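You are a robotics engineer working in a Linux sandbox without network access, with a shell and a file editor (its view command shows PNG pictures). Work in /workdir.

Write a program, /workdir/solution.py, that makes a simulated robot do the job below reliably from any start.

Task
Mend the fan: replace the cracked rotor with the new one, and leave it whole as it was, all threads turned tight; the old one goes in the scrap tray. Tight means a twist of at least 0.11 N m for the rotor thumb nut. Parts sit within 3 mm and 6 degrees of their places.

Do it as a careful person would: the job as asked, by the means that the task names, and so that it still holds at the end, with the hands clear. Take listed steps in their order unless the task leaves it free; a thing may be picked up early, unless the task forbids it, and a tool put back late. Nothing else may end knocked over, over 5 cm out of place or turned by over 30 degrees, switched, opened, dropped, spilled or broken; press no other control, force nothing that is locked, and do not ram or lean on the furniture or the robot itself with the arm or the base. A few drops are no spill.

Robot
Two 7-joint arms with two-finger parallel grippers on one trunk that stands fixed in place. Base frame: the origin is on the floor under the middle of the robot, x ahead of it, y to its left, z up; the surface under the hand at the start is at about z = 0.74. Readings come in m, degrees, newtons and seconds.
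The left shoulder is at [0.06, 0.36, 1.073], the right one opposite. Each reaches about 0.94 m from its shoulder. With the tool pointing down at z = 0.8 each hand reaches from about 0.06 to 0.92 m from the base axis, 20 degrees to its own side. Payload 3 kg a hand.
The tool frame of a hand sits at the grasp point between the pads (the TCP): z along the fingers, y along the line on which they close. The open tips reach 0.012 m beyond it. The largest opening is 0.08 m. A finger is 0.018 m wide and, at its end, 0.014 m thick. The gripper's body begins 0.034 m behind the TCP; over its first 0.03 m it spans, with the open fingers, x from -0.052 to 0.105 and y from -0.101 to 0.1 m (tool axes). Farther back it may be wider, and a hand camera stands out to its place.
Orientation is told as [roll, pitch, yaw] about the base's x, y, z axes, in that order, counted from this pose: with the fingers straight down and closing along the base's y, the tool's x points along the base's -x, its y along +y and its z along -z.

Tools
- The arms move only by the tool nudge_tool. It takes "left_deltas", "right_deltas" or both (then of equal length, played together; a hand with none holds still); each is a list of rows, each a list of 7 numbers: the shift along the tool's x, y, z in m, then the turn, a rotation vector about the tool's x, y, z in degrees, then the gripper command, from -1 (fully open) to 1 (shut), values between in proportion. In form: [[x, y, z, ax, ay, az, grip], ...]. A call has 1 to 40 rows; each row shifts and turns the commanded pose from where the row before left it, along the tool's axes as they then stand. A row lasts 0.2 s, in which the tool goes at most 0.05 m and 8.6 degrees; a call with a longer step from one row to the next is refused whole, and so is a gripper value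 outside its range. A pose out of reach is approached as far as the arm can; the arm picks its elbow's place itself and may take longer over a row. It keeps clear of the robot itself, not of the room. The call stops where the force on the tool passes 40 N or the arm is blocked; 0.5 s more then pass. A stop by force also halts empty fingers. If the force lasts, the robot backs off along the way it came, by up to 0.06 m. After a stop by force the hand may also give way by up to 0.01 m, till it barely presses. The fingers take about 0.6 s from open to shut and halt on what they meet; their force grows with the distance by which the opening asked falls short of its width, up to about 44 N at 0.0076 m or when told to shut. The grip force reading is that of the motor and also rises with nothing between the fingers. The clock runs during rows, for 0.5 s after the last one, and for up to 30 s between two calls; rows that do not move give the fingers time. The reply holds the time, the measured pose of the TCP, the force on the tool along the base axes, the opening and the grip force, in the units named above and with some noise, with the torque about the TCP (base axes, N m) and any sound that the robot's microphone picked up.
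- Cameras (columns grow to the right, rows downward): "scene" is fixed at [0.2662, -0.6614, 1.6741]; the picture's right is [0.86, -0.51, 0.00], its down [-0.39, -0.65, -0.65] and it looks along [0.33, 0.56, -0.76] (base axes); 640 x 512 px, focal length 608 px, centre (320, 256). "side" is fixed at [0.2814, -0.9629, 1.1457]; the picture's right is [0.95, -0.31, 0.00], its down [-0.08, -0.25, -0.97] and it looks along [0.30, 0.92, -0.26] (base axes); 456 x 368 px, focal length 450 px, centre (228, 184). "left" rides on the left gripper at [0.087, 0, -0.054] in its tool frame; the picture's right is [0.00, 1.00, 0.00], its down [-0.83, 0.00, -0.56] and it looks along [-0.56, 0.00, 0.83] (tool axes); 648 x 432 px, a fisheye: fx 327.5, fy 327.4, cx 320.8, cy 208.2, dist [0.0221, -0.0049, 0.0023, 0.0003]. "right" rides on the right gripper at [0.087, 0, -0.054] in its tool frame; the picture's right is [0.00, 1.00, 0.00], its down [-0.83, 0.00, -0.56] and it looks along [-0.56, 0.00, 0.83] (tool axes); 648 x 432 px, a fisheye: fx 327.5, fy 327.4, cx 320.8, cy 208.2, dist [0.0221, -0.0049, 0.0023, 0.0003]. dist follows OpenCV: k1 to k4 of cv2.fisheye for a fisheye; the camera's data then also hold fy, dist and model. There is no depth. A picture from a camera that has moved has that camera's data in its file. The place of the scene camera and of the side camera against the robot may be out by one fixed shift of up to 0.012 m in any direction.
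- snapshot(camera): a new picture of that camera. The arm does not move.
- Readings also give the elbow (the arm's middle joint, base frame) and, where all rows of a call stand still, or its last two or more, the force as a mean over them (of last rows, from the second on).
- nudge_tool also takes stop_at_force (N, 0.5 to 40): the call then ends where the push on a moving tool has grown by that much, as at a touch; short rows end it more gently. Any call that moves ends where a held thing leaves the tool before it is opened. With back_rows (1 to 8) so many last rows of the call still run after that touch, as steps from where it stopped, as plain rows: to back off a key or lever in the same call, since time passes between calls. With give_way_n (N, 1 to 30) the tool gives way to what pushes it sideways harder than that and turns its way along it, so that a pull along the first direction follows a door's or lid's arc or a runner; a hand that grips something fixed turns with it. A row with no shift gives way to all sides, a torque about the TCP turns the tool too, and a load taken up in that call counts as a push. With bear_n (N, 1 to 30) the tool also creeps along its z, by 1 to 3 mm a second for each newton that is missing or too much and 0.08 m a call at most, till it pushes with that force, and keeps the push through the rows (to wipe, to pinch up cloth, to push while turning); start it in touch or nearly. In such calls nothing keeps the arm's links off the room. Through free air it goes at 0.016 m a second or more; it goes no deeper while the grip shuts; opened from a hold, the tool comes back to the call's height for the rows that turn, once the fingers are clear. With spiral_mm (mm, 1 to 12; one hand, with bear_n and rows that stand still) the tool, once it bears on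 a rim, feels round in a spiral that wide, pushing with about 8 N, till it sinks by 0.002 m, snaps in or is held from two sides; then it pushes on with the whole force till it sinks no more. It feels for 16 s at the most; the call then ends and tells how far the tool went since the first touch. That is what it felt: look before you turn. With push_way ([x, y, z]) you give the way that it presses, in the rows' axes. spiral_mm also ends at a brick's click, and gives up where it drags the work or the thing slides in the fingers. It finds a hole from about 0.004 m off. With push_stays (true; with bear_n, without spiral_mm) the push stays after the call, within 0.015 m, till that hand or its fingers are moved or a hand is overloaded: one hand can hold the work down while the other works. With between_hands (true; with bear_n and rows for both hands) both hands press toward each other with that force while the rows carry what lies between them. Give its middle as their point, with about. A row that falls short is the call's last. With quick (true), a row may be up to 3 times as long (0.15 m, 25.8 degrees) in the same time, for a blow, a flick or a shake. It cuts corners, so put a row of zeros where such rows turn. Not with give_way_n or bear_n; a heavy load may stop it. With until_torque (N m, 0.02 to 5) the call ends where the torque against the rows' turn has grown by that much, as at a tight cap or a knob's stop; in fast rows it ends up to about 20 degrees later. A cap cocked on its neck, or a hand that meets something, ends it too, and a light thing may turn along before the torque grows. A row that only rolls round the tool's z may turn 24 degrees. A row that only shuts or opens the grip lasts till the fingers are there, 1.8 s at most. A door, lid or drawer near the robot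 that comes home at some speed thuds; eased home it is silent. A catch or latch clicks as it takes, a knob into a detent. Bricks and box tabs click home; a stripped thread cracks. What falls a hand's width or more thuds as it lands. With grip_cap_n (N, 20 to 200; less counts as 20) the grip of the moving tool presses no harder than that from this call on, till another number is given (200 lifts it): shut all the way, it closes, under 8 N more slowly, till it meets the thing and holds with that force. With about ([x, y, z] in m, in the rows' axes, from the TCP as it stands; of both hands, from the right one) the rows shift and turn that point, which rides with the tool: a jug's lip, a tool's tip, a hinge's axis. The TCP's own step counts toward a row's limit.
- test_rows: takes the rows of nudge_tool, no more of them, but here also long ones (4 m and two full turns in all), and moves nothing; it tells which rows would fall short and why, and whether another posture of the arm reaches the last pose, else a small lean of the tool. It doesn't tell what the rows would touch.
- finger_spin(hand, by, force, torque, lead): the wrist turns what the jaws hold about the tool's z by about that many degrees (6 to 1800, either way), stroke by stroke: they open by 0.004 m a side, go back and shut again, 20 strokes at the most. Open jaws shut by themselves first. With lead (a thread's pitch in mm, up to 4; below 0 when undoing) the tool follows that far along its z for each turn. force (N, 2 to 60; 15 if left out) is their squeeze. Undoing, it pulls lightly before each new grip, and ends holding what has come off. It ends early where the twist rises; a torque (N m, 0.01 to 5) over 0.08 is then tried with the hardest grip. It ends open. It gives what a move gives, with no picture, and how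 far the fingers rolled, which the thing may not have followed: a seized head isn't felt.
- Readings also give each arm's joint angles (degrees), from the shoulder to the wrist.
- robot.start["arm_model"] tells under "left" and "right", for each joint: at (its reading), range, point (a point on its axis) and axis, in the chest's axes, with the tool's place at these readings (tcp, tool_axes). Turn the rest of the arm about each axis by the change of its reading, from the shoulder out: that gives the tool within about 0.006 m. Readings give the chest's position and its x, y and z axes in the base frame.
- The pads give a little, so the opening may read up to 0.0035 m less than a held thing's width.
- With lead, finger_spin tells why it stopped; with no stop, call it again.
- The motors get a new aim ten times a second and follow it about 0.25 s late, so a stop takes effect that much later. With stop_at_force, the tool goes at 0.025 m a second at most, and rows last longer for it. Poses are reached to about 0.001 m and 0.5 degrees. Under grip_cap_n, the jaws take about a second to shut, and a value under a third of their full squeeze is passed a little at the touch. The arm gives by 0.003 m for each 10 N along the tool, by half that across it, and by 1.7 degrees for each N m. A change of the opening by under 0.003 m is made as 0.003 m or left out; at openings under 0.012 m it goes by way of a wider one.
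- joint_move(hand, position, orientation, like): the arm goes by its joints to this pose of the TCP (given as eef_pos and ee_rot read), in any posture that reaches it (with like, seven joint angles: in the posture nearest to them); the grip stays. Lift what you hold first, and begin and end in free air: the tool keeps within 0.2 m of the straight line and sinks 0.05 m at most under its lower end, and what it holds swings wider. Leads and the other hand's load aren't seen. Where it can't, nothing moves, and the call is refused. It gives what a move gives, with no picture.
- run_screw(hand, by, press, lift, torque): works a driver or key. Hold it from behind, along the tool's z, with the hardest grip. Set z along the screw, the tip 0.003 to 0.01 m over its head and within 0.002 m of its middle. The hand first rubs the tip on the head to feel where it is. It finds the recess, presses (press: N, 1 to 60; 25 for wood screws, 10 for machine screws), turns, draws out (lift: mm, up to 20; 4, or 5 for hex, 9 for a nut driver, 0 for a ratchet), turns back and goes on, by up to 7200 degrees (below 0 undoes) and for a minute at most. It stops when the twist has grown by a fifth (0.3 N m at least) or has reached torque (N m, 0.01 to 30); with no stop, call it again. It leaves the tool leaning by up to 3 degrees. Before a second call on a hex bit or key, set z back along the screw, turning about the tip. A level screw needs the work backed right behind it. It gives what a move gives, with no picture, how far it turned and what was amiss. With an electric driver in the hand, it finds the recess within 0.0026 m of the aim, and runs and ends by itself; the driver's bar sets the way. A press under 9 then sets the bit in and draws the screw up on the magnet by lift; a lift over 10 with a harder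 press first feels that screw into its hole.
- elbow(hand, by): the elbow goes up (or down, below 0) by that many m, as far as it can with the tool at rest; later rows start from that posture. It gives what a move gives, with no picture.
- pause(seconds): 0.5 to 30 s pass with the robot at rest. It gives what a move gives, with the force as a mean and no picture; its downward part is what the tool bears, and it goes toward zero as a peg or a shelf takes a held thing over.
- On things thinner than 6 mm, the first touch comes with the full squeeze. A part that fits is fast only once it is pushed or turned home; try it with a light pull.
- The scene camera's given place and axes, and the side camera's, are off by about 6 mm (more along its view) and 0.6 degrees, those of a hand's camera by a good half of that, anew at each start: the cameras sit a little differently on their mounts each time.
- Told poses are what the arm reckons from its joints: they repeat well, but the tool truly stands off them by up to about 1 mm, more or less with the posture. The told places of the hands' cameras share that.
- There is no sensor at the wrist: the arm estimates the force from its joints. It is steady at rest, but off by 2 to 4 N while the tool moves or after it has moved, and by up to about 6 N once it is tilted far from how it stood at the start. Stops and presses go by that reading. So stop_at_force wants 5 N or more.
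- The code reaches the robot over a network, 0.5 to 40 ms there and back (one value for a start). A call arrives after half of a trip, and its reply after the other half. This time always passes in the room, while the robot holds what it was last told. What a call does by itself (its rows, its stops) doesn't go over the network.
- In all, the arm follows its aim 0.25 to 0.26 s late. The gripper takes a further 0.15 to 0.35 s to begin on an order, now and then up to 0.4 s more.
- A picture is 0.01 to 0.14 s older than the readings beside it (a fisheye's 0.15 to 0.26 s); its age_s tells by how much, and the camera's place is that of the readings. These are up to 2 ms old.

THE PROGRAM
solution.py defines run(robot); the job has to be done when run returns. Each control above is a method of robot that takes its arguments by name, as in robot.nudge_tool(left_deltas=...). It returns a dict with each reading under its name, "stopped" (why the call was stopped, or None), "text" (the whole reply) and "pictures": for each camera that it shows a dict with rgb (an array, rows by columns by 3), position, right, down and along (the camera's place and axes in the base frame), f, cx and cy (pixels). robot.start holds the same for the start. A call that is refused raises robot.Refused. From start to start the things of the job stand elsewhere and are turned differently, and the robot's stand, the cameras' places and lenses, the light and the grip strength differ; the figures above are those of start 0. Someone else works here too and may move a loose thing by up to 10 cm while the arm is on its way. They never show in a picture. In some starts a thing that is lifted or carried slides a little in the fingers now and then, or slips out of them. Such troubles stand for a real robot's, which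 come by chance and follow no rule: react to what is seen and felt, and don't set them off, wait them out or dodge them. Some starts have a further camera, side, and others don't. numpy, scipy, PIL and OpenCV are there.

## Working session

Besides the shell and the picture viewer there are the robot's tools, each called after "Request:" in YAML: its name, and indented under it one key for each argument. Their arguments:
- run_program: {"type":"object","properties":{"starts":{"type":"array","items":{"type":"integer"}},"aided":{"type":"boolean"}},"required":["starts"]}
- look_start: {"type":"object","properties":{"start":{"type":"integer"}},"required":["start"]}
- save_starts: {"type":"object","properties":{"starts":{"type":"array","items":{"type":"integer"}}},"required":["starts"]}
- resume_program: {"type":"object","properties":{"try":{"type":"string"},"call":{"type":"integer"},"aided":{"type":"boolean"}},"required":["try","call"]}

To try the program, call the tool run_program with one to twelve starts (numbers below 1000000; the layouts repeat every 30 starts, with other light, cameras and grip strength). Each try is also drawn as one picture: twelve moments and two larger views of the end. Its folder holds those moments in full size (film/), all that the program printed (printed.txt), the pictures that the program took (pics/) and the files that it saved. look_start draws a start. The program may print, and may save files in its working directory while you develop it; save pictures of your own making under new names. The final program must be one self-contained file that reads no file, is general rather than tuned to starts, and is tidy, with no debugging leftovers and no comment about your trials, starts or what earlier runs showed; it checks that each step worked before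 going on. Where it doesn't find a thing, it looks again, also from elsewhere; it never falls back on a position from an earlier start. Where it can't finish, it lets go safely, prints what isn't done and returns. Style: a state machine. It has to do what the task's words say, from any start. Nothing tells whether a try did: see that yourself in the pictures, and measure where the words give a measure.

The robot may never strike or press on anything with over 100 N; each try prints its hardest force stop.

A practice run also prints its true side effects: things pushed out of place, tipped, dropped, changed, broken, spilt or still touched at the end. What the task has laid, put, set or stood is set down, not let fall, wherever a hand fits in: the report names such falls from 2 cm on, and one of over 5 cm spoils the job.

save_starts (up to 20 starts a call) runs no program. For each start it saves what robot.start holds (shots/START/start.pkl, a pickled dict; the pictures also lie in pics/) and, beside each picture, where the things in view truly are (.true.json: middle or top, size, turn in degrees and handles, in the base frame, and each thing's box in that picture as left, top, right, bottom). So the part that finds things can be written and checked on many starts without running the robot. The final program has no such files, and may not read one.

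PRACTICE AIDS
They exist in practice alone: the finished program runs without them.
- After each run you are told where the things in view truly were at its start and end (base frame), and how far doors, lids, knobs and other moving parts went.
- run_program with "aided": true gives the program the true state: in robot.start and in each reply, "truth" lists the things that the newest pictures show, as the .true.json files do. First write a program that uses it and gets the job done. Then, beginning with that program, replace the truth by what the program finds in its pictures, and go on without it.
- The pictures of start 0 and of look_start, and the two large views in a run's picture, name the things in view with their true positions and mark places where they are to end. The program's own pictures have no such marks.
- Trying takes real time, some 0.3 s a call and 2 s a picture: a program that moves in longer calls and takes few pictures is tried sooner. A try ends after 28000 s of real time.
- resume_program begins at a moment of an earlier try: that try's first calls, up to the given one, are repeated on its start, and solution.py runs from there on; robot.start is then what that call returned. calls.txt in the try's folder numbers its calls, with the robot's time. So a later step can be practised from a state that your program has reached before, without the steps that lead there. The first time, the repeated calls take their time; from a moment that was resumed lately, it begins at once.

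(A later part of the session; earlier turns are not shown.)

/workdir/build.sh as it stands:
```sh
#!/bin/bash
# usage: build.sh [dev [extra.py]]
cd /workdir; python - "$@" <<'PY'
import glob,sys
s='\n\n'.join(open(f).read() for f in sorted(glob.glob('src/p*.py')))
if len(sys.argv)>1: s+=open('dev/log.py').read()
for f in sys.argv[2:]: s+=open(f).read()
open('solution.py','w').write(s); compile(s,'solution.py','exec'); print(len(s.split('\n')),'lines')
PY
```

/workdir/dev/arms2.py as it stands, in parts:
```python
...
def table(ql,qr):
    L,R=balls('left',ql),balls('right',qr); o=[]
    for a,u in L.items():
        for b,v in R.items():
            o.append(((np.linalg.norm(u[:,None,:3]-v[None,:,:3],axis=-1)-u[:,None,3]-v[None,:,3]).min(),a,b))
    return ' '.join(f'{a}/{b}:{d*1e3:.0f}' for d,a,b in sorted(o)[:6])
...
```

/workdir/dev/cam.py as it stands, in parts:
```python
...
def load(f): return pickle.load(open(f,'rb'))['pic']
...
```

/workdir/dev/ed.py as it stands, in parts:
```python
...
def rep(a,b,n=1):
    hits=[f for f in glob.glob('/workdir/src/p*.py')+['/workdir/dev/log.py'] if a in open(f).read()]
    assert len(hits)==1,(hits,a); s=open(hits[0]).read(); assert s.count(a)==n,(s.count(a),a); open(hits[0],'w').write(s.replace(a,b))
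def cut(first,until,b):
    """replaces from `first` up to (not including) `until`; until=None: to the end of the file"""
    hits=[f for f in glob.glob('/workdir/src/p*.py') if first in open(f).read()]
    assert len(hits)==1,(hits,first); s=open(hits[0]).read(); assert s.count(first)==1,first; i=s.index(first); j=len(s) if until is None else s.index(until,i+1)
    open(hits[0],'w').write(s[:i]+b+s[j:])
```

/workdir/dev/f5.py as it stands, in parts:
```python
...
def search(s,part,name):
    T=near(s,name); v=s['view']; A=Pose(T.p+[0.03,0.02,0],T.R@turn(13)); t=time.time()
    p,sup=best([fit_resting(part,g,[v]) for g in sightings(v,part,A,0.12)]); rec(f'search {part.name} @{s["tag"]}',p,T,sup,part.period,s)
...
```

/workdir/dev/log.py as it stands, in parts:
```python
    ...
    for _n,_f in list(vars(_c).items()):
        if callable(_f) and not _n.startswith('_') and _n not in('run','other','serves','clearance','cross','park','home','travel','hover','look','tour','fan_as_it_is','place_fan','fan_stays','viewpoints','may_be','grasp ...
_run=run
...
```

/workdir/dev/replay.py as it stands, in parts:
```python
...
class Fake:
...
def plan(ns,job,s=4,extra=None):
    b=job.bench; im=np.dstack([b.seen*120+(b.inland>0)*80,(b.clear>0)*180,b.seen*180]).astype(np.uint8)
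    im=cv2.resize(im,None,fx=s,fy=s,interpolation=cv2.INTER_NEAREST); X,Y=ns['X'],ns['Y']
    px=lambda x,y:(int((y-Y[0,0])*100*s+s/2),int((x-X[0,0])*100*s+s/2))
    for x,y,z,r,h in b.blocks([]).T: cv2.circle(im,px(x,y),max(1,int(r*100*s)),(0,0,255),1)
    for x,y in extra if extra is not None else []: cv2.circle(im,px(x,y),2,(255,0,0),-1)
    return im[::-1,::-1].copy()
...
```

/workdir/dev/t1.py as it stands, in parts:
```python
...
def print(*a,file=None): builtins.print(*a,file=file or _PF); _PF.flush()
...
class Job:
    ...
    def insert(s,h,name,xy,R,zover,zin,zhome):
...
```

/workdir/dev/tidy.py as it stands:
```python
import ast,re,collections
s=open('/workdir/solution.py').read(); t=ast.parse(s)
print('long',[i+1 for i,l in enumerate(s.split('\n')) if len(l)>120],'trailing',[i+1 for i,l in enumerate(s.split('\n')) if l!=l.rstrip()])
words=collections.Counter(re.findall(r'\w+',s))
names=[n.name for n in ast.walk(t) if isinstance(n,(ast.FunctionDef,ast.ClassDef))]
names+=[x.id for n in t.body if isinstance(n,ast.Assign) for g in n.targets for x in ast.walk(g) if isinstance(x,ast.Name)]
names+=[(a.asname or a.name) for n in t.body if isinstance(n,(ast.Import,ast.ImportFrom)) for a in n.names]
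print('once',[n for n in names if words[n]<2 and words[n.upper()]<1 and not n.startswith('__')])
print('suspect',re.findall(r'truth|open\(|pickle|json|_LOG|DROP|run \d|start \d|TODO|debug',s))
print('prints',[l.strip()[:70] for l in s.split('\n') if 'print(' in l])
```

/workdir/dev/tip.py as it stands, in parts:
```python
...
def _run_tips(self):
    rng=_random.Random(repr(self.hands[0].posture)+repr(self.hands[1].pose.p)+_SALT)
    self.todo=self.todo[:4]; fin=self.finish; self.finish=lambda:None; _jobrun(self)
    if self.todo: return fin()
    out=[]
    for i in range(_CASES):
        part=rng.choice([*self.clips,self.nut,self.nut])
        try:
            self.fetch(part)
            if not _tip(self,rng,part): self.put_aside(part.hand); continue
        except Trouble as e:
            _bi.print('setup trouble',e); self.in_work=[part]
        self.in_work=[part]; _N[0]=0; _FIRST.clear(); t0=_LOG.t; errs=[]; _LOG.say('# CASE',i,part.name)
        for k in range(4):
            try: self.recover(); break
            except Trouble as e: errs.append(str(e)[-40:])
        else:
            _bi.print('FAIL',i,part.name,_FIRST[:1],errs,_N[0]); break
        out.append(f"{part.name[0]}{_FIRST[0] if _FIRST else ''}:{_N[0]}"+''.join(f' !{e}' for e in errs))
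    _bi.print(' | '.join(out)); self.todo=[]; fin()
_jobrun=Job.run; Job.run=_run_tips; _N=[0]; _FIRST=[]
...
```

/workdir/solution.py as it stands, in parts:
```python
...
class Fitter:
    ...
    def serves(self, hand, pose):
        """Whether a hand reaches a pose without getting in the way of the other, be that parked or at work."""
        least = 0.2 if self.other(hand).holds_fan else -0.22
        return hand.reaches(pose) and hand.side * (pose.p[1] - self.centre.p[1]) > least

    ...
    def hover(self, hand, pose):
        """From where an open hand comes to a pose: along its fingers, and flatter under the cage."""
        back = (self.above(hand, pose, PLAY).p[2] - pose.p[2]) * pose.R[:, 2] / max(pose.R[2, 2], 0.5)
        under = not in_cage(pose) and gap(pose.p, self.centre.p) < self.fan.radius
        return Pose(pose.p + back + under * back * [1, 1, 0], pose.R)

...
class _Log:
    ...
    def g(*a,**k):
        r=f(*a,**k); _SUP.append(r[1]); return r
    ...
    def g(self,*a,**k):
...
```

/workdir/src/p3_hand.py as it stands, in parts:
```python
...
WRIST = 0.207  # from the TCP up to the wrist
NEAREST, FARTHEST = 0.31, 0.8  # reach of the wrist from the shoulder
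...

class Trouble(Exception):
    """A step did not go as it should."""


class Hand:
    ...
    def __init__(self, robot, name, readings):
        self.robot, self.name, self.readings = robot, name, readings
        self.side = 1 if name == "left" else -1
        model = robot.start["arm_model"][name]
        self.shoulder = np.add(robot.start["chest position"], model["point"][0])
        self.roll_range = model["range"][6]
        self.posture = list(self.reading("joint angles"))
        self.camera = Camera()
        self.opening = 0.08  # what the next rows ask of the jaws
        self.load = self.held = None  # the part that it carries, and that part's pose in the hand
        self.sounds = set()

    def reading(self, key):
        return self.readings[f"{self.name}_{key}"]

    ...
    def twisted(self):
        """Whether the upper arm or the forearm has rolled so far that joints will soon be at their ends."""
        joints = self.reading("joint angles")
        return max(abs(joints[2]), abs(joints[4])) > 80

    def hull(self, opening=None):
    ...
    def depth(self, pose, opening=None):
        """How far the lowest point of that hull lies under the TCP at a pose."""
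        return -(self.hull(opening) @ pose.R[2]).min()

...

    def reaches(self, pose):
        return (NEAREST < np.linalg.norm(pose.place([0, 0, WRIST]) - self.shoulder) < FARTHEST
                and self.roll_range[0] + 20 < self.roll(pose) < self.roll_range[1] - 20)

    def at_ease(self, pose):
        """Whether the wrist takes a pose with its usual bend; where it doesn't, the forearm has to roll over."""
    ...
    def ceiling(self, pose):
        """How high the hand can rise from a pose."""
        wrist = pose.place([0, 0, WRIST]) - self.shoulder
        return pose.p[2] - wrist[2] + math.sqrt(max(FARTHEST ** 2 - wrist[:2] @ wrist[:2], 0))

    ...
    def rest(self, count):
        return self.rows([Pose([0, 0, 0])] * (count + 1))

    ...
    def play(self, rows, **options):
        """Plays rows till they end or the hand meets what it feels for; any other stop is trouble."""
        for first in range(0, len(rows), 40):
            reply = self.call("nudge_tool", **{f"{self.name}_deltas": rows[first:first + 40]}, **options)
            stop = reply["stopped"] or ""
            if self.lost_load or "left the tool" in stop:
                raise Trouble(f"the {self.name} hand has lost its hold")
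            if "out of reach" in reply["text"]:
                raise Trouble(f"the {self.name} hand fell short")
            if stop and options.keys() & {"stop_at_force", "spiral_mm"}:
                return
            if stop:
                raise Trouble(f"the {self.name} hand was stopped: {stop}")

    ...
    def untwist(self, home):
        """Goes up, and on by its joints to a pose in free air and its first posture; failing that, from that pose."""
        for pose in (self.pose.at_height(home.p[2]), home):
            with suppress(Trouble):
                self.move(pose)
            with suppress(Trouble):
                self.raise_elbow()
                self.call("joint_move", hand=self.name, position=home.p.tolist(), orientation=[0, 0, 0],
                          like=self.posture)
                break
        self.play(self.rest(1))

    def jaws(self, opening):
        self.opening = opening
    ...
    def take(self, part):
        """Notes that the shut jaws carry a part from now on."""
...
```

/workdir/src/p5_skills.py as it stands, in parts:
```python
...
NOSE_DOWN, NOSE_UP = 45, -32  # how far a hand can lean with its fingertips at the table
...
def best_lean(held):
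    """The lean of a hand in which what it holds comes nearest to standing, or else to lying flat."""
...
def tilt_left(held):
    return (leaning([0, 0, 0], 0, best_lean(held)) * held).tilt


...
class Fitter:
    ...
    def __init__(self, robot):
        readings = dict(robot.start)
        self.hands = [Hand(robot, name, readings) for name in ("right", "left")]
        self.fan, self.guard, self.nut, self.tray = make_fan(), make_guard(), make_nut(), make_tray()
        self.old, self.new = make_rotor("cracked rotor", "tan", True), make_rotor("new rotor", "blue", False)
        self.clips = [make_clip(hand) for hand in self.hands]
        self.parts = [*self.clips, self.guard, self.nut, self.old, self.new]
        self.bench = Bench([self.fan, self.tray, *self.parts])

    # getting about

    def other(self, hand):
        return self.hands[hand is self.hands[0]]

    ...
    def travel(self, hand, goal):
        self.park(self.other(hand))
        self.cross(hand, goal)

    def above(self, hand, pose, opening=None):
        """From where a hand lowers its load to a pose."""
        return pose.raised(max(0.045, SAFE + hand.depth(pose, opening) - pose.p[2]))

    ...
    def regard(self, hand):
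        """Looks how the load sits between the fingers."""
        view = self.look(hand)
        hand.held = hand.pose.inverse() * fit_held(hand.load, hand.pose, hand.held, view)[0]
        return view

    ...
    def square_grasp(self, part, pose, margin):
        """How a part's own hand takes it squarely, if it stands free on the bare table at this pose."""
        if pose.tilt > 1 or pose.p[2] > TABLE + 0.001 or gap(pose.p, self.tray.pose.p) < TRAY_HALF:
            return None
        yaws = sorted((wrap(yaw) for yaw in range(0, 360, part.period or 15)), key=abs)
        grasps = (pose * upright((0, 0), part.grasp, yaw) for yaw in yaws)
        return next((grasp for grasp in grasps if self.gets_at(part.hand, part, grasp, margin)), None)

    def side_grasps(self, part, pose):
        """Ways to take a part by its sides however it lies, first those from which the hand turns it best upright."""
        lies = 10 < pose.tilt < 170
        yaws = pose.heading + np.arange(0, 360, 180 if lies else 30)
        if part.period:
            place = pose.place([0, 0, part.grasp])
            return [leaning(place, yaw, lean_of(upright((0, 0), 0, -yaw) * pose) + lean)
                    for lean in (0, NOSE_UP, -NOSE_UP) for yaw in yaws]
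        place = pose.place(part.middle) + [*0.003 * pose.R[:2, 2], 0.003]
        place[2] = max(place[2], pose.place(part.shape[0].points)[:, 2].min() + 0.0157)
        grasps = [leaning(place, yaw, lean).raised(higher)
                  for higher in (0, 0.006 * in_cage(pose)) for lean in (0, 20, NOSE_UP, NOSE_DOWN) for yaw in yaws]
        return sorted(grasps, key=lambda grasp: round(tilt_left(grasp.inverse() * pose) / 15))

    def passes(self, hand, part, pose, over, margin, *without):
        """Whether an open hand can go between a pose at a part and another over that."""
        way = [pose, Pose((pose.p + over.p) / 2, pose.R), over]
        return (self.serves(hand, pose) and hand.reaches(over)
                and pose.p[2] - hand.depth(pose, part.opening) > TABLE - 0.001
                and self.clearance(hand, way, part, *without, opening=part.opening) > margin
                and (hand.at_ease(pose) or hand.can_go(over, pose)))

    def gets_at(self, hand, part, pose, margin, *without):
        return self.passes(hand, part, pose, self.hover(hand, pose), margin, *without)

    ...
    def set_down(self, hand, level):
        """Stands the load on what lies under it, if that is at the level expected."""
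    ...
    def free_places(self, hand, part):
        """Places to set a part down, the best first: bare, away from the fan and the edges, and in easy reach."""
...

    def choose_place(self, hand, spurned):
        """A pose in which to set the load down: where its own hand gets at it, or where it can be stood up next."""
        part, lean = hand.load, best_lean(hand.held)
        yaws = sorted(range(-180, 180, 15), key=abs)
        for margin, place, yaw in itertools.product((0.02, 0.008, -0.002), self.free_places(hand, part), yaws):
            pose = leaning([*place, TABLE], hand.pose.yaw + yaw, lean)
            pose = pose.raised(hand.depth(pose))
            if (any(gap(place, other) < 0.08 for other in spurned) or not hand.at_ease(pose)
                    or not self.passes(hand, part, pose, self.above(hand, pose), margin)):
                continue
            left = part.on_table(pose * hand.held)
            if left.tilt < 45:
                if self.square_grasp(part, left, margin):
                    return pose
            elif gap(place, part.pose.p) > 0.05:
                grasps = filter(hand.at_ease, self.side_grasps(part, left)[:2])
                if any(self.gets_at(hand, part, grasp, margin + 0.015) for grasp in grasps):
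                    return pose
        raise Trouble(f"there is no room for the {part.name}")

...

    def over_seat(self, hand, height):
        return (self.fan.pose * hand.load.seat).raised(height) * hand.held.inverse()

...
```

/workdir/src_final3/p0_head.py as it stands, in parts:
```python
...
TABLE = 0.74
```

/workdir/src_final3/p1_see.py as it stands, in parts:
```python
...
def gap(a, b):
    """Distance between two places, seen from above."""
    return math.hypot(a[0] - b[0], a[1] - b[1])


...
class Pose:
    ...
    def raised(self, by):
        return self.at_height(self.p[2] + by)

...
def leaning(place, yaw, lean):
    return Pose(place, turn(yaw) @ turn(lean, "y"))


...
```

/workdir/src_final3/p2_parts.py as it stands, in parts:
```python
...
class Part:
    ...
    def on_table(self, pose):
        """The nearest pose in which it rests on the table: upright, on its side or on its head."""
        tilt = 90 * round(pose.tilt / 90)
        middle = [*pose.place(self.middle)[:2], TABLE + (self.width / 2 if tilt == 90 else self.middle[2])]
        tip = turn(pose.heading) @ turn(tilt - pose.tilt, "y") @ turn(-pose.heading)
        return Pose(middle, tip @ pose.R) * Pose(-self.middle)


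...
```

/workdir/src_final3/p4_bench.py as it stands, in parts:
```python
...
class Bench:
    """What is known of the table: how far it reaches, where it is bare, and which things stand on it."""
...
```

```bash
cd /workdir && cat > /tmp/e1.py <<'E'
import sys; sys.path.insert(0,'/workdir/dev')
from ed import rep,cut
rep('''        self.sounds = set()

''','''        self.sounds = set()
        self.strained = False  # whether it has fallen short since it last took its first posture

''')
rep('''        return max(abs(joints[2]), abs(joints[4])) > 80
''','''        return self.strained or max(abs(joints[2]), abs(joints[4])) > 80
''')
rep('''"""Whether the upper arm or the forearm has rolled so far that joints will soon be at their ends."""''',
    '''"""Whether joints are at their ends, or the upper arm or the forearm has rolled so far that they will be."""''')
rep('''    def reaches(self, pose):
        return (NEAREST < np.linalg.norm(pose.place([0, 0, WRIST]) - self.shoulder) < FARTHEST
''','''    def reaches(self, pose):
        return (NEAREST < np.linalg.norm(pose.place([0, 0, WRIST]) - self.shoulder) < farthest(pose)
''')
rep('''math.sqrt(max(FARTHEST ** 2 - wrist[:2] @ wrist[:2], 0))''','''math.sqrt(max(farthest(pose) ** 2 - wrist[:2] @ wrist[:2], 0))''')
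rep('''class Trouble(Exception):''','''def farthest(pose):
    """The wrist's reach is less with a leaning hand."""
    return FARTHEST - 0.0013 * pose.tilt


class Trouble(Exception):''')
rep('''            if "out of reach" in reply["text"]:
''','''            if "out of reach" in reply["text"]:
                self.strained = True
''')
rep('''                break
        self.play(self.rest(1))
''','''                break
        self.strained = False
        self.play(self.rest(1))
''')
rep('''for lean in (0, 20, NOSE_UP, NOSE_DOWN) for yaw in yaws]''','''for lean in (0, 15, NOSE_UP, NOSE_DOWN) for yaw in yaws]''')
rep('''        self.bench = Bench([self.fan, self.tray, *self.parts])
''','''        self.bench = Bench([self.fan, self.tray, *self.parts])
        self.spurned = []  # places at which the load could not be set down
''')
cut('    def choose_place(self, hand, spurned):','    def over_seat(self, hand, height):','''    def ways_down(self, hand):
        """Poses in which a hand can set its load down, the best first, each with the margin that it keeps."""
        part, lean = hand.load, best_lean(hand.held)
        spurned = self.spurned + [part.pose.p] * bool(tilt_left(hand.held) > 45)
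        places = [place for place in self.free_places(hand, part) if all(gap(place, other) > 0.06 for other in spurned)]
        for margin, place, yaw in itertools.product((0.02, 0.008, -0.002), places, sorted(range(-180, 180, 15), key=abs)):
            pose = leaning([*place, TABLE], hand.pose.yaw + yaw, lean)
            pose = pose.raised(hand.depth(pose))
            if hand.at_ease(pose) and self.passes(hand, part, pose, self.above(hand, pose), margin):
                yield pose, margin

    def choose_place(self, hand):
        """A pose in which to set the load down, if need be any; best where it can be taken or stood up next."""
        part, first = hand.load, None
        for pose, margin in itertools.islice(self.ways_down(hand), 600):
            first, left = first or pose, part.on_table(pose * hand.held)
            if left.tilt < 45 and self.square_grasp(part, left, margin):
                return pose
            grasps = filter(hand.at_ease, self.side_grasps(part, left)[:2])
            if left.tilt > 45 and any(self.gets_at(hand, part, grasp, margin + 0.015) for grasp in grasps):
                return pose
        if not first:
            raise Trouble(f"there is no room for the {part.name}")
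        return first

    def put_aside(self, hand):
        """Stands the load on a free part of the table."""
        for _ in range(3):
            pose = self.choose_place(hand)
            self.spurned.append(pose.p)
            self.travel(hand, self.above(hand, pose))
            self.regard(hand)
            if self.set_down(hand, TABLE):
                self.spurned.clear()
                return
        raise Trouble(f"the {hand.load.name} can't be set down")

''')
E
python /tmp/e1.py && sed -i "s/'gets_at','passes'/'gets_at','ways_down','passes'/" dev/log.py && ./build.sh dev dev/tip.py && python dev/tidy.py; cat dev/ed.py; sed -n 1,70p src/p1_see.py
```

```text
1893 lines
long [1420, 1771, 1773, 1782, 1789, 1791, 1795, 1814, 1829, 1838, 1839, 1842, 1845, 1861, 1890] trailing []
once []
suspect ['json', 'json', 'truth', 'open(', 'open(', 'json', 'json', 'truth', 'truth', 'truth', 'truth', '_LOG', '_LOG', '_LOG', '_LOG', '_LOG', '_LOG', '_LOG', '_LOG', '_LOG', '_LOG', '_LOG', '_LOG', '_LOG', '_LOG', '_LOG', '_LOG', '_LOG', '_LOG', '_LOG', '_LOG', '_LOG']
prints ['print(f"Trouble trying to {state.value}: {trouble}.")', 'print(f"Trouble trying to {State.FINISH.value}: {trouble}.")', 'print("Not done: " + "; ".join(state.value for state in self.todo) + "', 'print("The fan is mended.")', 'def say(s,*a): _bi.print(*a,file=s.f); s.f.flush()', "except Exception: _LOG.say(_tb.format_exc()); _bi.print('EXC',_tb.form", "_bi.print(f'calls {_LOG.n} pics {_LOG.pics} t {_LOG.t} cpu {_time.proc", "_bi.print('setup trouble',e); self.in_work=[part]", "_bi.print('FAIL',i,part.name,_FIRST[:1],errs,_N[0]); break", "_bi.print(' | '.join(out)); self.todo=[]; fin()"]
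import glob
def rep(a,b,n=1):
    hits=[f for f in glob.glob('/workdir/src/p*.py')+['/workdir/dev/log.py'] if a in open(f).read()]
    assert len(hits)==1,(hits,a); s=open(hits[0]).read(); assert s.count(a)==n,(s.count(a),a); open(hits[0],'w').write(s.replace(a,b))
def cut(first,until,b):
    """replaces from `first` up to (not including) `until`; until=None: to the end of the file"""
    hits=[f for f in glob.glob('/workdir/src/p*.py') if first in open(f).read()]
    assert len(hits)==1,(hits,first); s=open(hits[0]).read(); assert s.count(first)==1,first; i=s.index(first); j=len(s) if until is None else s.index(until,i+1)
    open(hits[0],'w').write(s[:i]+b+s[j:])
# ---------------------------------------------------------------- geometry

def turn(degrees, axis="z"):
    return Rotation.from_euler(axis, degrees, degrees=True).as_matrix()


def wrap(degrees, period=360.0):
    return (degrees + period / 2) % period - period / 2


def unit(v):
    return v / np.maximum(np.linalg.norm(v, axis=-1, keepdims=True), 1e-12)


def gap(a, b):
    """Distance between two places, seen from above."""
    return math.hypot(a[0] - b[0], a[1] - b[1])


def circle(radius, z=0.0, count=48):
    a = np.linspace(0, 2 * np.pi, count, endpoint=False)
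    return np.column_stack([radius * np.cos(a), radius * np.sin(a), np.full(count, z)])


class Pose:
    """Place and axes of a thing or a tool."""

    def __init__(self, p, R=None):
        self.p = np.array(p, float)
        self.R = np.eye(3) if R is None else R

    def __mul__(self, other):
        return Pose(self.p + self.R @ other.p, self.R @ other.R)

    def inverse(self):
        return Pose(-self.R.T @ self.p, self.R.T)

    def place(self, points):
        return self.p + np.asarray(points) @ self.R.T

    def at_height(self, z):
        return Pose([self.p[0], self.p[1], z], self.R)

    def raised(self, by):
        return self.at_height(self.p[2] + by)

    def stepped(self, step, axes):
        """This pose after a shift and a turn (m, radians) along some axes."""
        return Pose(self.p + axes @ step[:3], Rotation.from_rotvec(axes @ step[3:]).as_matrix() @ self.R)

    @property
    def yaw(self):
        return math.degrees(math.atan2(-self.R[0, 1], self.R[1, 1]))

    @property
    def heading(self):
        """The way toward which it tilts."""
        return math.degrees(math.atan2(self.R[1, 2], self.R[0, 2]))

    @property
    def tilt(self):
        return math.degrees(math.acos(np.clip(self.R[2, 2], -1, 1)))


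def upright(xy, z, yaw=0.0):
    return Pose([xy[0], xy[1], z], turn(yaw))


def leaning(place, yaw, lean):
    return Pose(place, turn(yaw) @ turn(lean, "y"))
```

```bash
cd /workdir && cat > /tmp/e2.py <<'E'
import sys; sys.path.insert(0,'/workdir/dev')
from ed import rep,cut
rep('''        for margin, place, yaw in itertools.product((0.02, 0.008, -0.002), places, sorted(range(-180, 180, 15), key=abs)):
''','''        yaws = sorted(range(-180, 180, 15), key=abs)
        for margin, place, yaw in itertools.product((0.02, 0.008, -0.002), places, yaws):
''')
E
python /tmp/e2.py && ./build.sh && python dev/tidy.py | head -3 && ./build.sh dev dev/tip.py
```

```text
1768 lines
long [] trailing []
once []
suspect []
1894 lines
```

Request:
run_program:
  starts: [28,10,15,3]
  aided: true

```text
start 28: the program ran to its end; ended at 3121 s after 1485 calls; force stops 0; side effects: none; picture: runs/050_start28/film.png
truly, at the start (base frame, m): new rotor middle [0.733, 0.352, 0.757], turned 145.0 degrees; fan guard middle [0.76, 0.0, 0.912], turned -90.0 degrees; rotor thumb nut middle [0.76, 0.0, 0.904], turned -90.0 degrees; guard clip middle [0.76, 0.118, 0.897], turned -90.0 degrees; guard clip middle [0.76, -0.118, 0.897], turned -90.0 degrees; cracked rotor middle [0.76, -0.006, 0.877], turned -90.0 degrees; tfan scrap top [0.734, -0.315, 0.744], turned -92.0 degrees; table fan middle [0.76, 0.0, 0.823], turned -90.0 degrees
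truly, at the end (base frame, m): new rotor middle [0.733, 0.352, 0.757], turned 145.0 degrees; fan guard middle [0.662, 0.549, 0.769], turned -95.0 degrees; rotor thumb nut middle [0.67, 0.207, 0.754], turned -165.0 degrees; guard clip middle [0.55, 0.198, 0.75], turned 137.0 degrees; guard clip middle [0.668, -0.529, 0.75], turned 50.0 degrees; cracked rotor middle [0.76, -0.006, 0.877], turned -90.0 degrees; tfan scrap top [0.734, -0.315, 0.744], turned -92.0 degrees; scrap tray middle [0.734, -0.315, 0.751], turned -92.0 degrees
FAIL 2 thumb nut ['(-0.23,0.37,t90)'] ["the thumb nut can't be stood up", "the thumb nut can't be stood up", "the thumb nut can't be stood up", "the thumb nut can't be stood up"] 32
r(-0.17,-0.50,t90):5 | l(-0.14,0.16,t90):2
The fan is mended.
calls 1485 pics 347 t 3121.4 cpu 1162

start 10: the program ran to its end; ended at 586 s after 398 calls; force stops 3, the hardest at 64 N; side effects: none; picture: runs/050_start10/film.png
truly, at the start (base frame, m): new rotor middle [0.687, 0.239, 0.757], turned 107.0 degrees; fan guard middle [0.46, 0.05, 0.912], turned -90.0 degrees; rotor thumb nut middle [0.46, 0.05, 0.904], turned -90.0 degrees; guard clip middle [0.46, 0.168, 0.897], turned -90.0 degrees; guard clip middle [0.46, -0.068, 0.897], turned -90.0 degrees; cracked rotor middle [0.46, 0.044, 0.877], turned -90.0 degrees; tfan scrap top [0.483, -0.287, 0.744], turned -111.0 degrees; leaflet middle [0.779, -0.185, 0.873], turned -99.0 degrees; scrap tray middle [0.483, -0.287, 0.751], turned -111.0 degrees; table fan middle [0.46, 0.05, 0.823], turned -90.0 degrees
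truly, at the end (base frame, m): new rotor middle [0.652, 0.235, 0.757], turned 162.0 degrees; fan guard middle [0.462, 0.049, 0.912], turned -90.0 degrees; rotor thumb nut middle [0.462, 0.05, 0.904], turned -90.0 degrees; guard clip middle [0.69, 0.399, 0.75], turned -90.0 degrees; guard clip middle [0.62, -0.469, 0.75], turned -105.0 degrees; cracked rotor middle [0.462, 0.044, 0.877], turned -90.0 degrees; tfan scrap top [0.483, -0.287, 0.744], turned -111.0 degrees; scrap tray middle [0.483, -0.287, 0.751], turned -111.0 degrees
Trouble trying to lift the guard off: the left hand has lost its hold.
Trouble trying to put the new rotor on: the left hand has lost its hold.
Trouble trying to put the new rotor on: the left hand has lost its hold.
Trouble trying to put the new rotor on: the left hand was stopped: stopped in row 3 (left hand): the force on the tool passed its limit at 64 N (the readings are from after the stop); the commanded pose is now the measured one.
Trouble trying to put the new rotor on: the left hand was stopped: stopped in row 3 (left hand): the force on the tool passed its limit at 56 N (the readings are from after the stop); the commanded pose is now the measured one.
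Trouble trying to put the new rotor on: the left hand was stopped: stopped in row 3 (left hand): the force on the tool passed its limit at 58 N (the readings are from after the stop); the commanded pose is now the measured one.
Not done: put the new rotor on; lift the guard off; undo the thumb nut.
calls 398 pics 96 t 585.9 cpu 102

start 15: the program ran to its end; ended at 3160 s after 2033 calls; force stops 0; side effects: none; picture: runs/050_start15/film.png
truly, at the start (base frame, m): new rotor middle [0.585, 0.27, 0.757], turned 105.0 degrees; fan guard middle [0.51, -0.1, 0.912], turned -90.0 degrees; rotor thumb nut middle [0.51, -0.1, 0.904], turned -90.0 degrees; guard clip middle [0.51, 0.018, 0.897], turned -90.0 degrees; guard clip middle [0.51, -0.218, 0.897], turned -90.0 degrees; cracked rotor middle [0.51, -0.106, 0.877], turned -90.0 degrees; tfan scrap top [0.554, -0.357, 0.744], turned -83.0 degrees; scrap tray middle [0.554, -0.357, 0.751], turned -83.0 degrees; table fan middle [0.51, -0.1, 0.823], turned -90.0 degrees; leaflet middle [0.801, -0.337, 0.873], turned -95.0 degrees
truly, at the end (base frame, m): new rotor middle [0.584, 0.27, 0.757], turned 106.0 degrees; fan guard middle [0.698, 0.102, 0.769], turned -90.0 degrees; rotor thumb nut middle [0.343, 0.113, 0.75], turned -56.0 degrees; guard clip middle [0.829, 0.075, 0.749], turned 53.0 degrees; guard clip middle [0.599, -0.568, 0.75], turned -31.0 degrees; cracked rotor middle [0.512, -0.107, 0.877], turned -90.0 degrees; tfan scrap top [0.555, -0.357, 0.744], turned -83.0 degrees; scrap tray middle [0.555, -0.357, 0.751], turned -83.0 degrees; leaflet middle [0.801, -0.337, 0.873], turned -95.0 degrees
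FAIL 4 left clip ['(0.31,0.18,t90)'] ["the left clip can't be stood up", "the left clip can't be stood up", "the left clip can't be stood up", "the left clip can't be stood up"] 32
l(0.03,0.50,t90):2 | r(-0.18,-0.22,t90):2 | t:0 | r(-0.08,-0.23,t90):4
The fan is mended.
calls 2033 pics 523 t 3160.4 cpu 548

start 3: the program ran to its end; ended at 420 s after 272 calls; force stops 4, the hardest at 52 N; side effects: none; picture: runs/050_start3/film.png
truly, at the start (base frame, m): new rotor middle [0.532, 0.313, 0.757], turned 136.0 degrees; fan guard middle [0.51, 0.05, 0.912], turned -90.0 degrees; rotor thumb nut middle [0.51, 0.05, 0.904], turned -90.0 degrees; guard clip middle [0.51, 0.168, 0.897], turned -90.0 degrees; guard clip middle [0.51, -0.068, 0.897], turned -90.0 degrees; cracked rotor middle [0.51, 0.043, 0.877], turned -90.0 degrees; tfan scrap top [0.414, -0.215, 0.744], turned -98.0 degrees; table fan middle [0.51, 0.05, 0.823], turned -90.0 degrees; scrap tray middle [0.414, -0.215, 0.751], turned -98.0 degrees
truly, at the end (base frame, m): new rotor middle [0.494, 0.603, 0.757], turned 151.0 degrees; fan guard middle [0.512, 0.049, 0.912], turned -90.0 degrees; rotor thumb nut middle [0.511, 0.049, 0.904], turned -90.0 degrees; guard clip middle [0.51, 0.167, 0.897], turned -90.0 degrees; guard clip middle [0.562, -0.181, 0.75], turned -102.0 degrees; cracked rotor middle [0.511, 0.043, 0.877], turned -90.0 degrees; tfan scrap top [0.414, -0.215, 0.744], turned -98.0 degrees; scrap tray middle [0.414, -0.215, 0.751], turned -98.0 degrees; leaflet middle [0.858, -0.296, 0.873], turned -89.0 degrees
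Trouble trying to pull the clips off: the right hand has lost its hold.
Trouble trying to put the new rotor on: the left hand was stopped: stopped in row 3 (left hand): the force on the tool passed its limit at 46 N (the readings are from after the stop); the commanded pose is now the measured one.
Trouble trying to put the new rotor on: the left hand was stopped: stopped in row 3 (left hand): the force on the tool passed its limit at 52 N (the readings are from after the stop); the commanded pose is now the measured one.
Trouble trying to put the new rotor on: the left hand was stopped: stopped in row 3 (left hand): the force on the tool passed its limit at 46 N (the readings are from after the stop); the commanded pose is now the measured one.
Trouble trying to put things in order: the left hand has lost its hold.
Trouble trying to put the new rotor on: the left hand was stopped: stopped in row 1 (left hand): the force on the tool passed its limit at 40 N (the readings are from after the stop); the commanded pose is now the measured one.
Not done: put the new rotor on; pull the clips off; lift the guard off; undo the thumb nut.
calls 272 pics 64 t 420.2 cpu 65
```

```bash
cd /workdir && python - <<'E'
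s=open('dev/tip.py').read()
s=s.replace('''    self.todo=self.todo[:4]; fin=self.finish; self.finish=lambda:None; _jobrun(self)
    if self.todo: return fin()
''','''    fin=self.finish
    def _halt(): raise KeyError
    self.scrap_rotor=_halt
    try: return _jobrun(self)
    except KeyError: pass
''')
open('dev/tip.py','w').write(s)
E
for r in 050_start28 050_start15; do echo $r; awk '/CASE/{buf=""} {buf=buf"\n"$0} END{print buf}' runs/$r/log.txt | grep -E "choose_|examine.*->|pick_up ->|regard|straddle ->" | cut -c1-170 | head -30; done
```

```text
050_start28
#   examine -> True (0.5250 0.3667 0.7535 y10.6 t90.0) err -1.1 0.5 17.5 truetilt 90 sup 0.62 pic123
#   examine -> True (0.5254 0.3663 0.7535 y11.0 t90.0) err -0.8 0.2 17.5 truetilt 90 sup 0.92 pic126
#  choose_grasp thumb nut -> [left (0.5382 0.3688 0.7565 y11.0 t0.0)]   pic126
#    straddle -> True  sup 0.95 pic128
#  pick_up -> True  sup 0.95 pic129
#   choose_place -> (0.6300 0.2400 0.7582 y12.1 t0.0)   pic129
#   regard ->  held [-12.9   0.2  -5.3] y-0.0 t90.0 (0.6170 0.2385 0.8229 y12.2 t90.0) err 0.8 0.6 16.9 truetilt 91 sup 0.35 pic130
#   examine -> True (0.6161 0.2383 0.7535 y11.6 t90.0) err -0.1 0.3 17.5 truetilt 90 sup 0.92 pic133
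#  choose_grasp thumb nut -> [left (0.6288 0.2409 0.7565 y11.6 t0.0)]   pic133
#    straddle -> True  sup 0.97 pic135
#  pick_up -> True  sup 0.97 pic136
#   choose_place -> (0.6800 0.2200 0.7567 y-79.7 t0.0)   pic136
#   regard ->  held [-13.   -0.3  -2.1] y0.0 t90.0 (0.6775 0.2332 0.8249 y-79.3 t89.8) err -0.6 -0.6 17.9 truetilt 90 sup 0.33 pic137
#   examine -> True (0.6677 0.2311 0.7535 y-78.4 t90.0) err -0.3 0.3 17.5 truetilt 90 sup 0.92 pic140
#  choose_grasp thumb nut -> [left (0.6703 0.2184 0.7565 y-78.4 t0.0)]   pic140
#    straddle -> True  sup 0.83 pic142
#  pick_up -> True  sup 0.83 pic143
#   choose_place -> (0.6100 0.2600 0.7561 y-80.1 t0.3)   pic143
#   regard ->  held [-12.6   0.3  -2. ] y-0.0 t90.3 (0.6077 0.2726 0.8238 y-80.1 t90.1) err 0.4 -0.3 16.8 truetilt 90 sup 0.37 pic144
#   examine -> True (0.6072 0.2727 0.7535 y-79.2 t90.0) err -0.9 -0.2 17.5 truetilt 90 sup 0.92 pic147
#  choose_grasp thumb nut -> [left (0.6096 0.2599 0.7565 y-79.2 t0.0)]   pic147
#    straddle -> True  sup 0.88 pic149
#  pick_up -> True  sup 0.88 pic150
#   choose_place -> (0.6600 0.2000 0.7563 y-80.2 t0.2)   pic150
#   regard ->  held [-13.5  -0.   -1.5] y-0.0 t90.2 (0.6583 0.2136 0.8255 y-80.2 t90.1) err -0.0 -0.3 17.5 truetilt 90 sup 0.37 pic151
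#   examine -> True (0.6589 0.2138 0.7535 y-80.0 t90.0) err -0.4 -0.1 17.5 truetilt 90 sup 0.93 pic154
#  choose_grasp thumb nut -> [left (0.6612 0.2010 0.7565 y-80.0 t0.0)]   pic154
#    straddle -> True  sup 0.83 pic156
#  pick_up -> True  sup 0.83 pic157
#   choose_place -> (0.6100 0.2600 0.7579 y-81.5 t0.1)   pic157
050_start15
#   examine -> True (0.8228 0.0781 0.7485 y-28.8 t90.0) err 0.6 0.3 10.5 truetilt 90 sup 0.82 pic147
#   examine -> True (0.8225 0.0778 0.7485 y-26.5 t90.0) err 0.4 0.3 10.5 truetilt 90 sup 0.85 pic149
#  choose_grasp left clip -> [left (0.8373 0.0704 0.7660 y153.5 t45.0)]   pic149
#    straddle -> True  sup 0.95 pic151
#  pick_up -> False  sup 0.95 pic151
#   examine -> True (0.8208 0.0811 0.7485 y-34.9 t90.0) err 0.0 0.4 10.5 truetilt 90 sup 0.78 pic153
#  choose_grasp left clip -> None   pic153
#   choose_grasp left clip new rotor -> None   pic153
#   choose_grasp left clip guard -> [left (0.8315 0.0736 0.7555 y-34.9 t32.0)]   pic153
#    examine -> True (0.6430 0.0752 0.7400 y0.1 t0.0) err 0.0 0.2 0.0 y0.1 sup 0.90 pic156
#      examine -> True (0.6431 0.0752 0.7400 y0.1 t0.0) err 0.1 0.2 0.0 y0.1 sup 0.91 pic159
#      straddle -> True  sup 0.78 pic161
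#    pick_up -> True  sup 0.78 pic162
#    choose_place -> (0.7000 0.1000 0.7987 y-0.2 t0.0)   pic162
#    regard ->  held [  0.1   0.1 -58.6] y0.5 t0.1 (0.6994 0.0999 0.8102 y0.3 t0.1) err 0.4 -0.1 0.2 y0.3 sup 0.52 pic163
#   examine -> True (0.8211 0.0810 0.7485 y-35.2 t90.0) err 0.3 0.2 10.5 truetilt 90 sup 0.79 pic165
#  choose_grasp left clip -> None   pic165
#   choose_grasp left clip new rotor -> None   pic165
#   choose_grasp left clip guard -> [left (0.8318 0.0735 0.7555 y-35.2 t32.0)]   pic165
#    examine -> True (0.6993 0.1005 0.7400 y0.2 t0.0) err 0.3 0.5 0.0 y0.2 sup 0.89 pic168
#      examine -> True (0.6992 0.1006 0.7400 y0.2 t0.0) err 0.2 0.6 0.0 y0.2 sup 0.93 pic171
#      straddle -> True  sup 0.80 pic173
#    pick_up -> True  sup 0.80 pic174
#    choose_place -> (0.7000 0.1000 0.7993 y0.5 t0.0)   pic174
#    regard ->  held [ -0.1  -0.  -58.9] y-0.2 t0.1 (0.6999 0.1009 0.8106 y0.3 t0.1) err 0.9 -0.1 -0.4 y0.3 sup 0.52 pic175
#   examine -> True (0.8212 0.0811 0.7485 y-38.2 t90.0) err 0.1 -0.0 10.5 truetilt 90 sup 0.88 pic177
#  choose_grasp left clip -> None   pic177
#   choose_grasp left clip new rotor -> None   pic177
#   choose_grasp left clip guard -> [left (0.8315 0.0731 0.7555 y-38.2 t32.0)]   pic177
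#    examine -> True (0.6993 0.1013 0.7400 y0.2 t0.0) err 0.3 0.3 0.0 y0.2 sup 0.91 pic180
```

```bash
cd /workdir && awk '/CASE/{buf=""} {buf=buf"\n"$0} END{print buf}' runs/050_start15/log.txt | sed -n '/choose_grasp left clip -> \[left (0.8373/,/pick_up -> False/p' | cut -c1-190 | head -50 | tail -32; cat > /tmp/r28.py <<'E'
import sys,time,pickle,re; sys.path.insert(0,'/workdir/dev')
from replay import *
import collections
run='050_start28'
L=open(f'/workdir/runs/{run}/log.txt').read().split('\n')
i=next(i for i,l in enumerate(L) if 'choose_place -> (0.6300 0.2400' in l); N=int(re.search(r'call (\d+)',L[i-1]).group(1))
src=open(f'/workdir/runs/{run}/solution.py').read()
os.makedirs('/tmp/rp',exist_ok=True); os.chdir('/tmp/rp')
ns={'__name__':'__main__'}; exec(src,ns); robot=Fake(run,N+5); keep={}
init=ns['Job'].__init__
def spy(s,r): init(s,r); keep['job']=s
ns['Job'].__init__=spy; ns['_LOG']=ns['_Log'](robot)
cp=ns['Fitter'].choose_place
def cp2(s,h):
    if robot.n==N: raise Stop
    return cp(s,h)
ns['Fitter'].choose_place=cp2
try: ns['_run'](ns['_LOG'])
except Stop: pass
job=keep['job']; hand=job.hands[1]; part=hand.load; g=ns
C=collections.Counter(); good=[]; P=job.free_places(hand,part)
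for place in P[::2]:
  for yaw in range(-180,180,30):
    pose=g['leaning']([*place,.74],yaw,0); pose=pose.raised(hand.depth(pose))
    if not job.passes(hand,part,pose,job.above(hand,pose),0.008): C['pass']+=1; continue
    left=part.on_table(pose*hand.held)
    for x in job.side_grasps(part,left)[:2]:
        k='ease' if not hand.at_ease(x) else 'reach' if not(job.serves(hand,x) and hand.reaches(job.hover(hand,x))) else next((m for m in (0.035,0.023,0.013,0.005,0) if job.gets_at(hand,part,x,m)),'clear')
        C[k]+=1
        if not isinstance(k,str): good.append(place)
print(C,len(P))
cv2.imwrite('/workdir/pics/p28.png',np.hstack([plan(ns,job,3,P),plan(ns,job,3,good)]))
E
python /tmp/r28.py 2>&1 | tail
```

```text
> 667 nudge left_=(2, [0.0, 0.0, 0.0, 0.0, 0.0, 0.0], 0.03) 
>   t 1198.1 l [0.7843, 0.0967, 0.8247] [-0.1, 44.7, 153.6] F [-0.9, -0.4, -3.5] Mz 0.21 w 0.0389 j7 -160.4
> 668 snaps camer=left pic150
#     confirm left clip -> True (0.8230 0.0772 0.7485 y-29.4 t90.0) err 0.7 -0.7 10.5 truetilt 90 sup 0.95 pic150
> 669 nudge left_=(21, [0.001, -0.0003, 0.0838, -2.2003, 0.3018, 2.111], 0.03) stop_=6 
>   t 1202.8 l [0.8343, 0.0712, 0.7702] [-0.1, 44.9, 151.2] F [-3.3, -1.1, -5.6] Mz 0.01 w 0.0389 j7 -166.3
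! 669 the left forearm leant on something, up to 15 N
! 669 stopped in row 21 (left hand): the arm was blocked (forearm on something outside); the commanded pose is now the measured one
> 670 nudge left_=(2, [-0.0003, 0.0003, 0.0056, -0.5084, 0.1004, 0.409], 0.03) stop_=6 
>   t 1203.7 l [0.8383, 0.0707, 0.7682] [-0.2, 45.2, 150.7] F [-2.7, -1.9, -3.2] Mz 0.27 w 0.0389 j7 -167.5
! 670 the left forearm leant on something, up to 16 N
> 671 nudge left_=(2, [0.0, 0.0, 0.0, 0.0, 0.0, 0.0], 0.03) 
>   t 1204.6 l [0.8381, 0.0708, 0.7678] [-0.1, 45.1, 150.7] F [-2.6, -1.9, -3.1] Mz 0.26 w 0.0389 j7 -167.5
! 671 the left forearm leant on something, up to 8 N
> 672 snaps camer=left pic151
#     confirm left clip -> True (0.8220 0.0784 0.7485 y-28.1 t90.0) err -0.2 0.7 10.5 truetilt 90 sup 0.77 pic151
> 673 nudge left_=(1, [-0.0009, 0.0009, -0.0009, 0.7768, -0.1008, -0.8752], 0.03) 
>   t 1205.6 l [0.8353, 0.0698, 0.7658] [-0.1, 44.8, 151.7] F [-2.7, -1.8, -3.2] Mz 0.22 w 0.0389 j7 -165.5
! 673 the left forearm leant on something, up to 13 N
> 674 nudge left_=(1, [0.0019, -0.0013, -0.0009, 0.0687, 0.1999, -0.1694], 0.03) 
>   t 1206.3 l [0.8362, 0.0699, 0.7674] [-0.1, 44.8, 151.7] F [-0.9, -0.7, -5.3] Mz 0.0 w 0.0389 j7 -165.7
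> 675 nudge left_=(1, [0.0003, -0.0008, -0.0003, 0.0687, 0.1999, -0.1694], 0.03) 
>   t 1207.0 l [0.8369, 0.0709, 0.7686] [0.6, 45.3, 152.7] F [-1.2, -1.9, -4.4] Mz 0.07 w 0.0389 j7 -165.2
#    straddle -> True  sup 0.95 pic151
> 676 nudge left_=(1, [0.0, 0.0, 0.0, 0.0, 0.0, 0.0], 1.0) 
>   t 1208.1 l [0.837, 0.0709, 0.769] [0.6, 45.3, 152.7] F [-0.8, -1.3, -3.8] Mz 0.03 w 0.0 j7 -165.2
> 677 nudge left_=(1, [0.0, 0.0, 0.0, 0.0, 0.0, 0.0], 0.03) 
>   t 1209.2 l [0.837, 0.071, 0.7677] [0.6, 45.3, 152.7] F [-2.7, -0.9, -3.8] Mz 0.2 w 0.0389 j7 -165.2
> 678 nudge left_=(6, [-0.0006, 0.0014, -0.0817, 1.1863, -0.297, -0.5848], 0.03) 
>   t 1211.1 l [0.785, 0.097, 0.8258] [0.0, 45.2, 153.3] F [-0.9, 0.1, -4.6] Mz -0.06 w 0.0389 j7 -157.6
#   grasp -> False  sup 0.95 pic151
#  pick_up -> False  sup 0.95 pic151
Counter({'pass': 671, 'ease': 210, 'reach': 156, 'clear': 83, 0: 16, 0.005: 11, 0.013: 6}) 151
```

```bash
cd /workdir && cat > /tmp/e3.py <<'E'
import sys; sys.path.insert(0,'/workdir/dev')
from ed import rep,cut
rep('ROOMY = (0.015, 0.005, 0, -0.002)','ROOMY = (0.009, 0.004, 0, -0.002)')
rep('''        self.spurned = []  # places at which the load could not be set down
''','''        self.spurned = []  # circles (middle, radius) in which the next load is not to be set down
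''')
rep('''        spurned = self.spurned + [part.pose.p] * bool(tilt_left(hand.held) > 45)
        places = [place for place in self.free_places(hand, part) if all(gap(place, other) > 0.06 for other in spurned)]
''','''        spurned = self.spurned + [(part.pose.p, 0.05)] * bool(tilt_left(hand.held) > 45)
        places = [place for place in self.free_places(hand, part)
                  if all(gap(place, middle) > radius for middle, radius in spurned)]
''')
rep('for pose, margin in itertools.islice(self.ways_down(hand), 600):','for pose, margin in self.ways_down(hand):')
rep('''        if not first:
            raise Trouble''','''        if not first:
            self.spurned.clear()
            raise Trouble''')
rep('self.spurned.append(pose.p)','self.spurned.append((pose.p, 0.08))')
rep('''                self.take(other)
                self.put_aside(other.hand)
''','''                self.take(other)
                self.spurned.append((part.pose.p, other.radius + 0.2))
                self.put_aside(other.hand)
''')
E
python /tmp/e3.py && ./build.sh && python dev/tidy.py | head -3 && ./build.sh dev dev/tip.py
```

```text
1771 lines
long [] trailing []
once []
suspect []
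1900 lines
```

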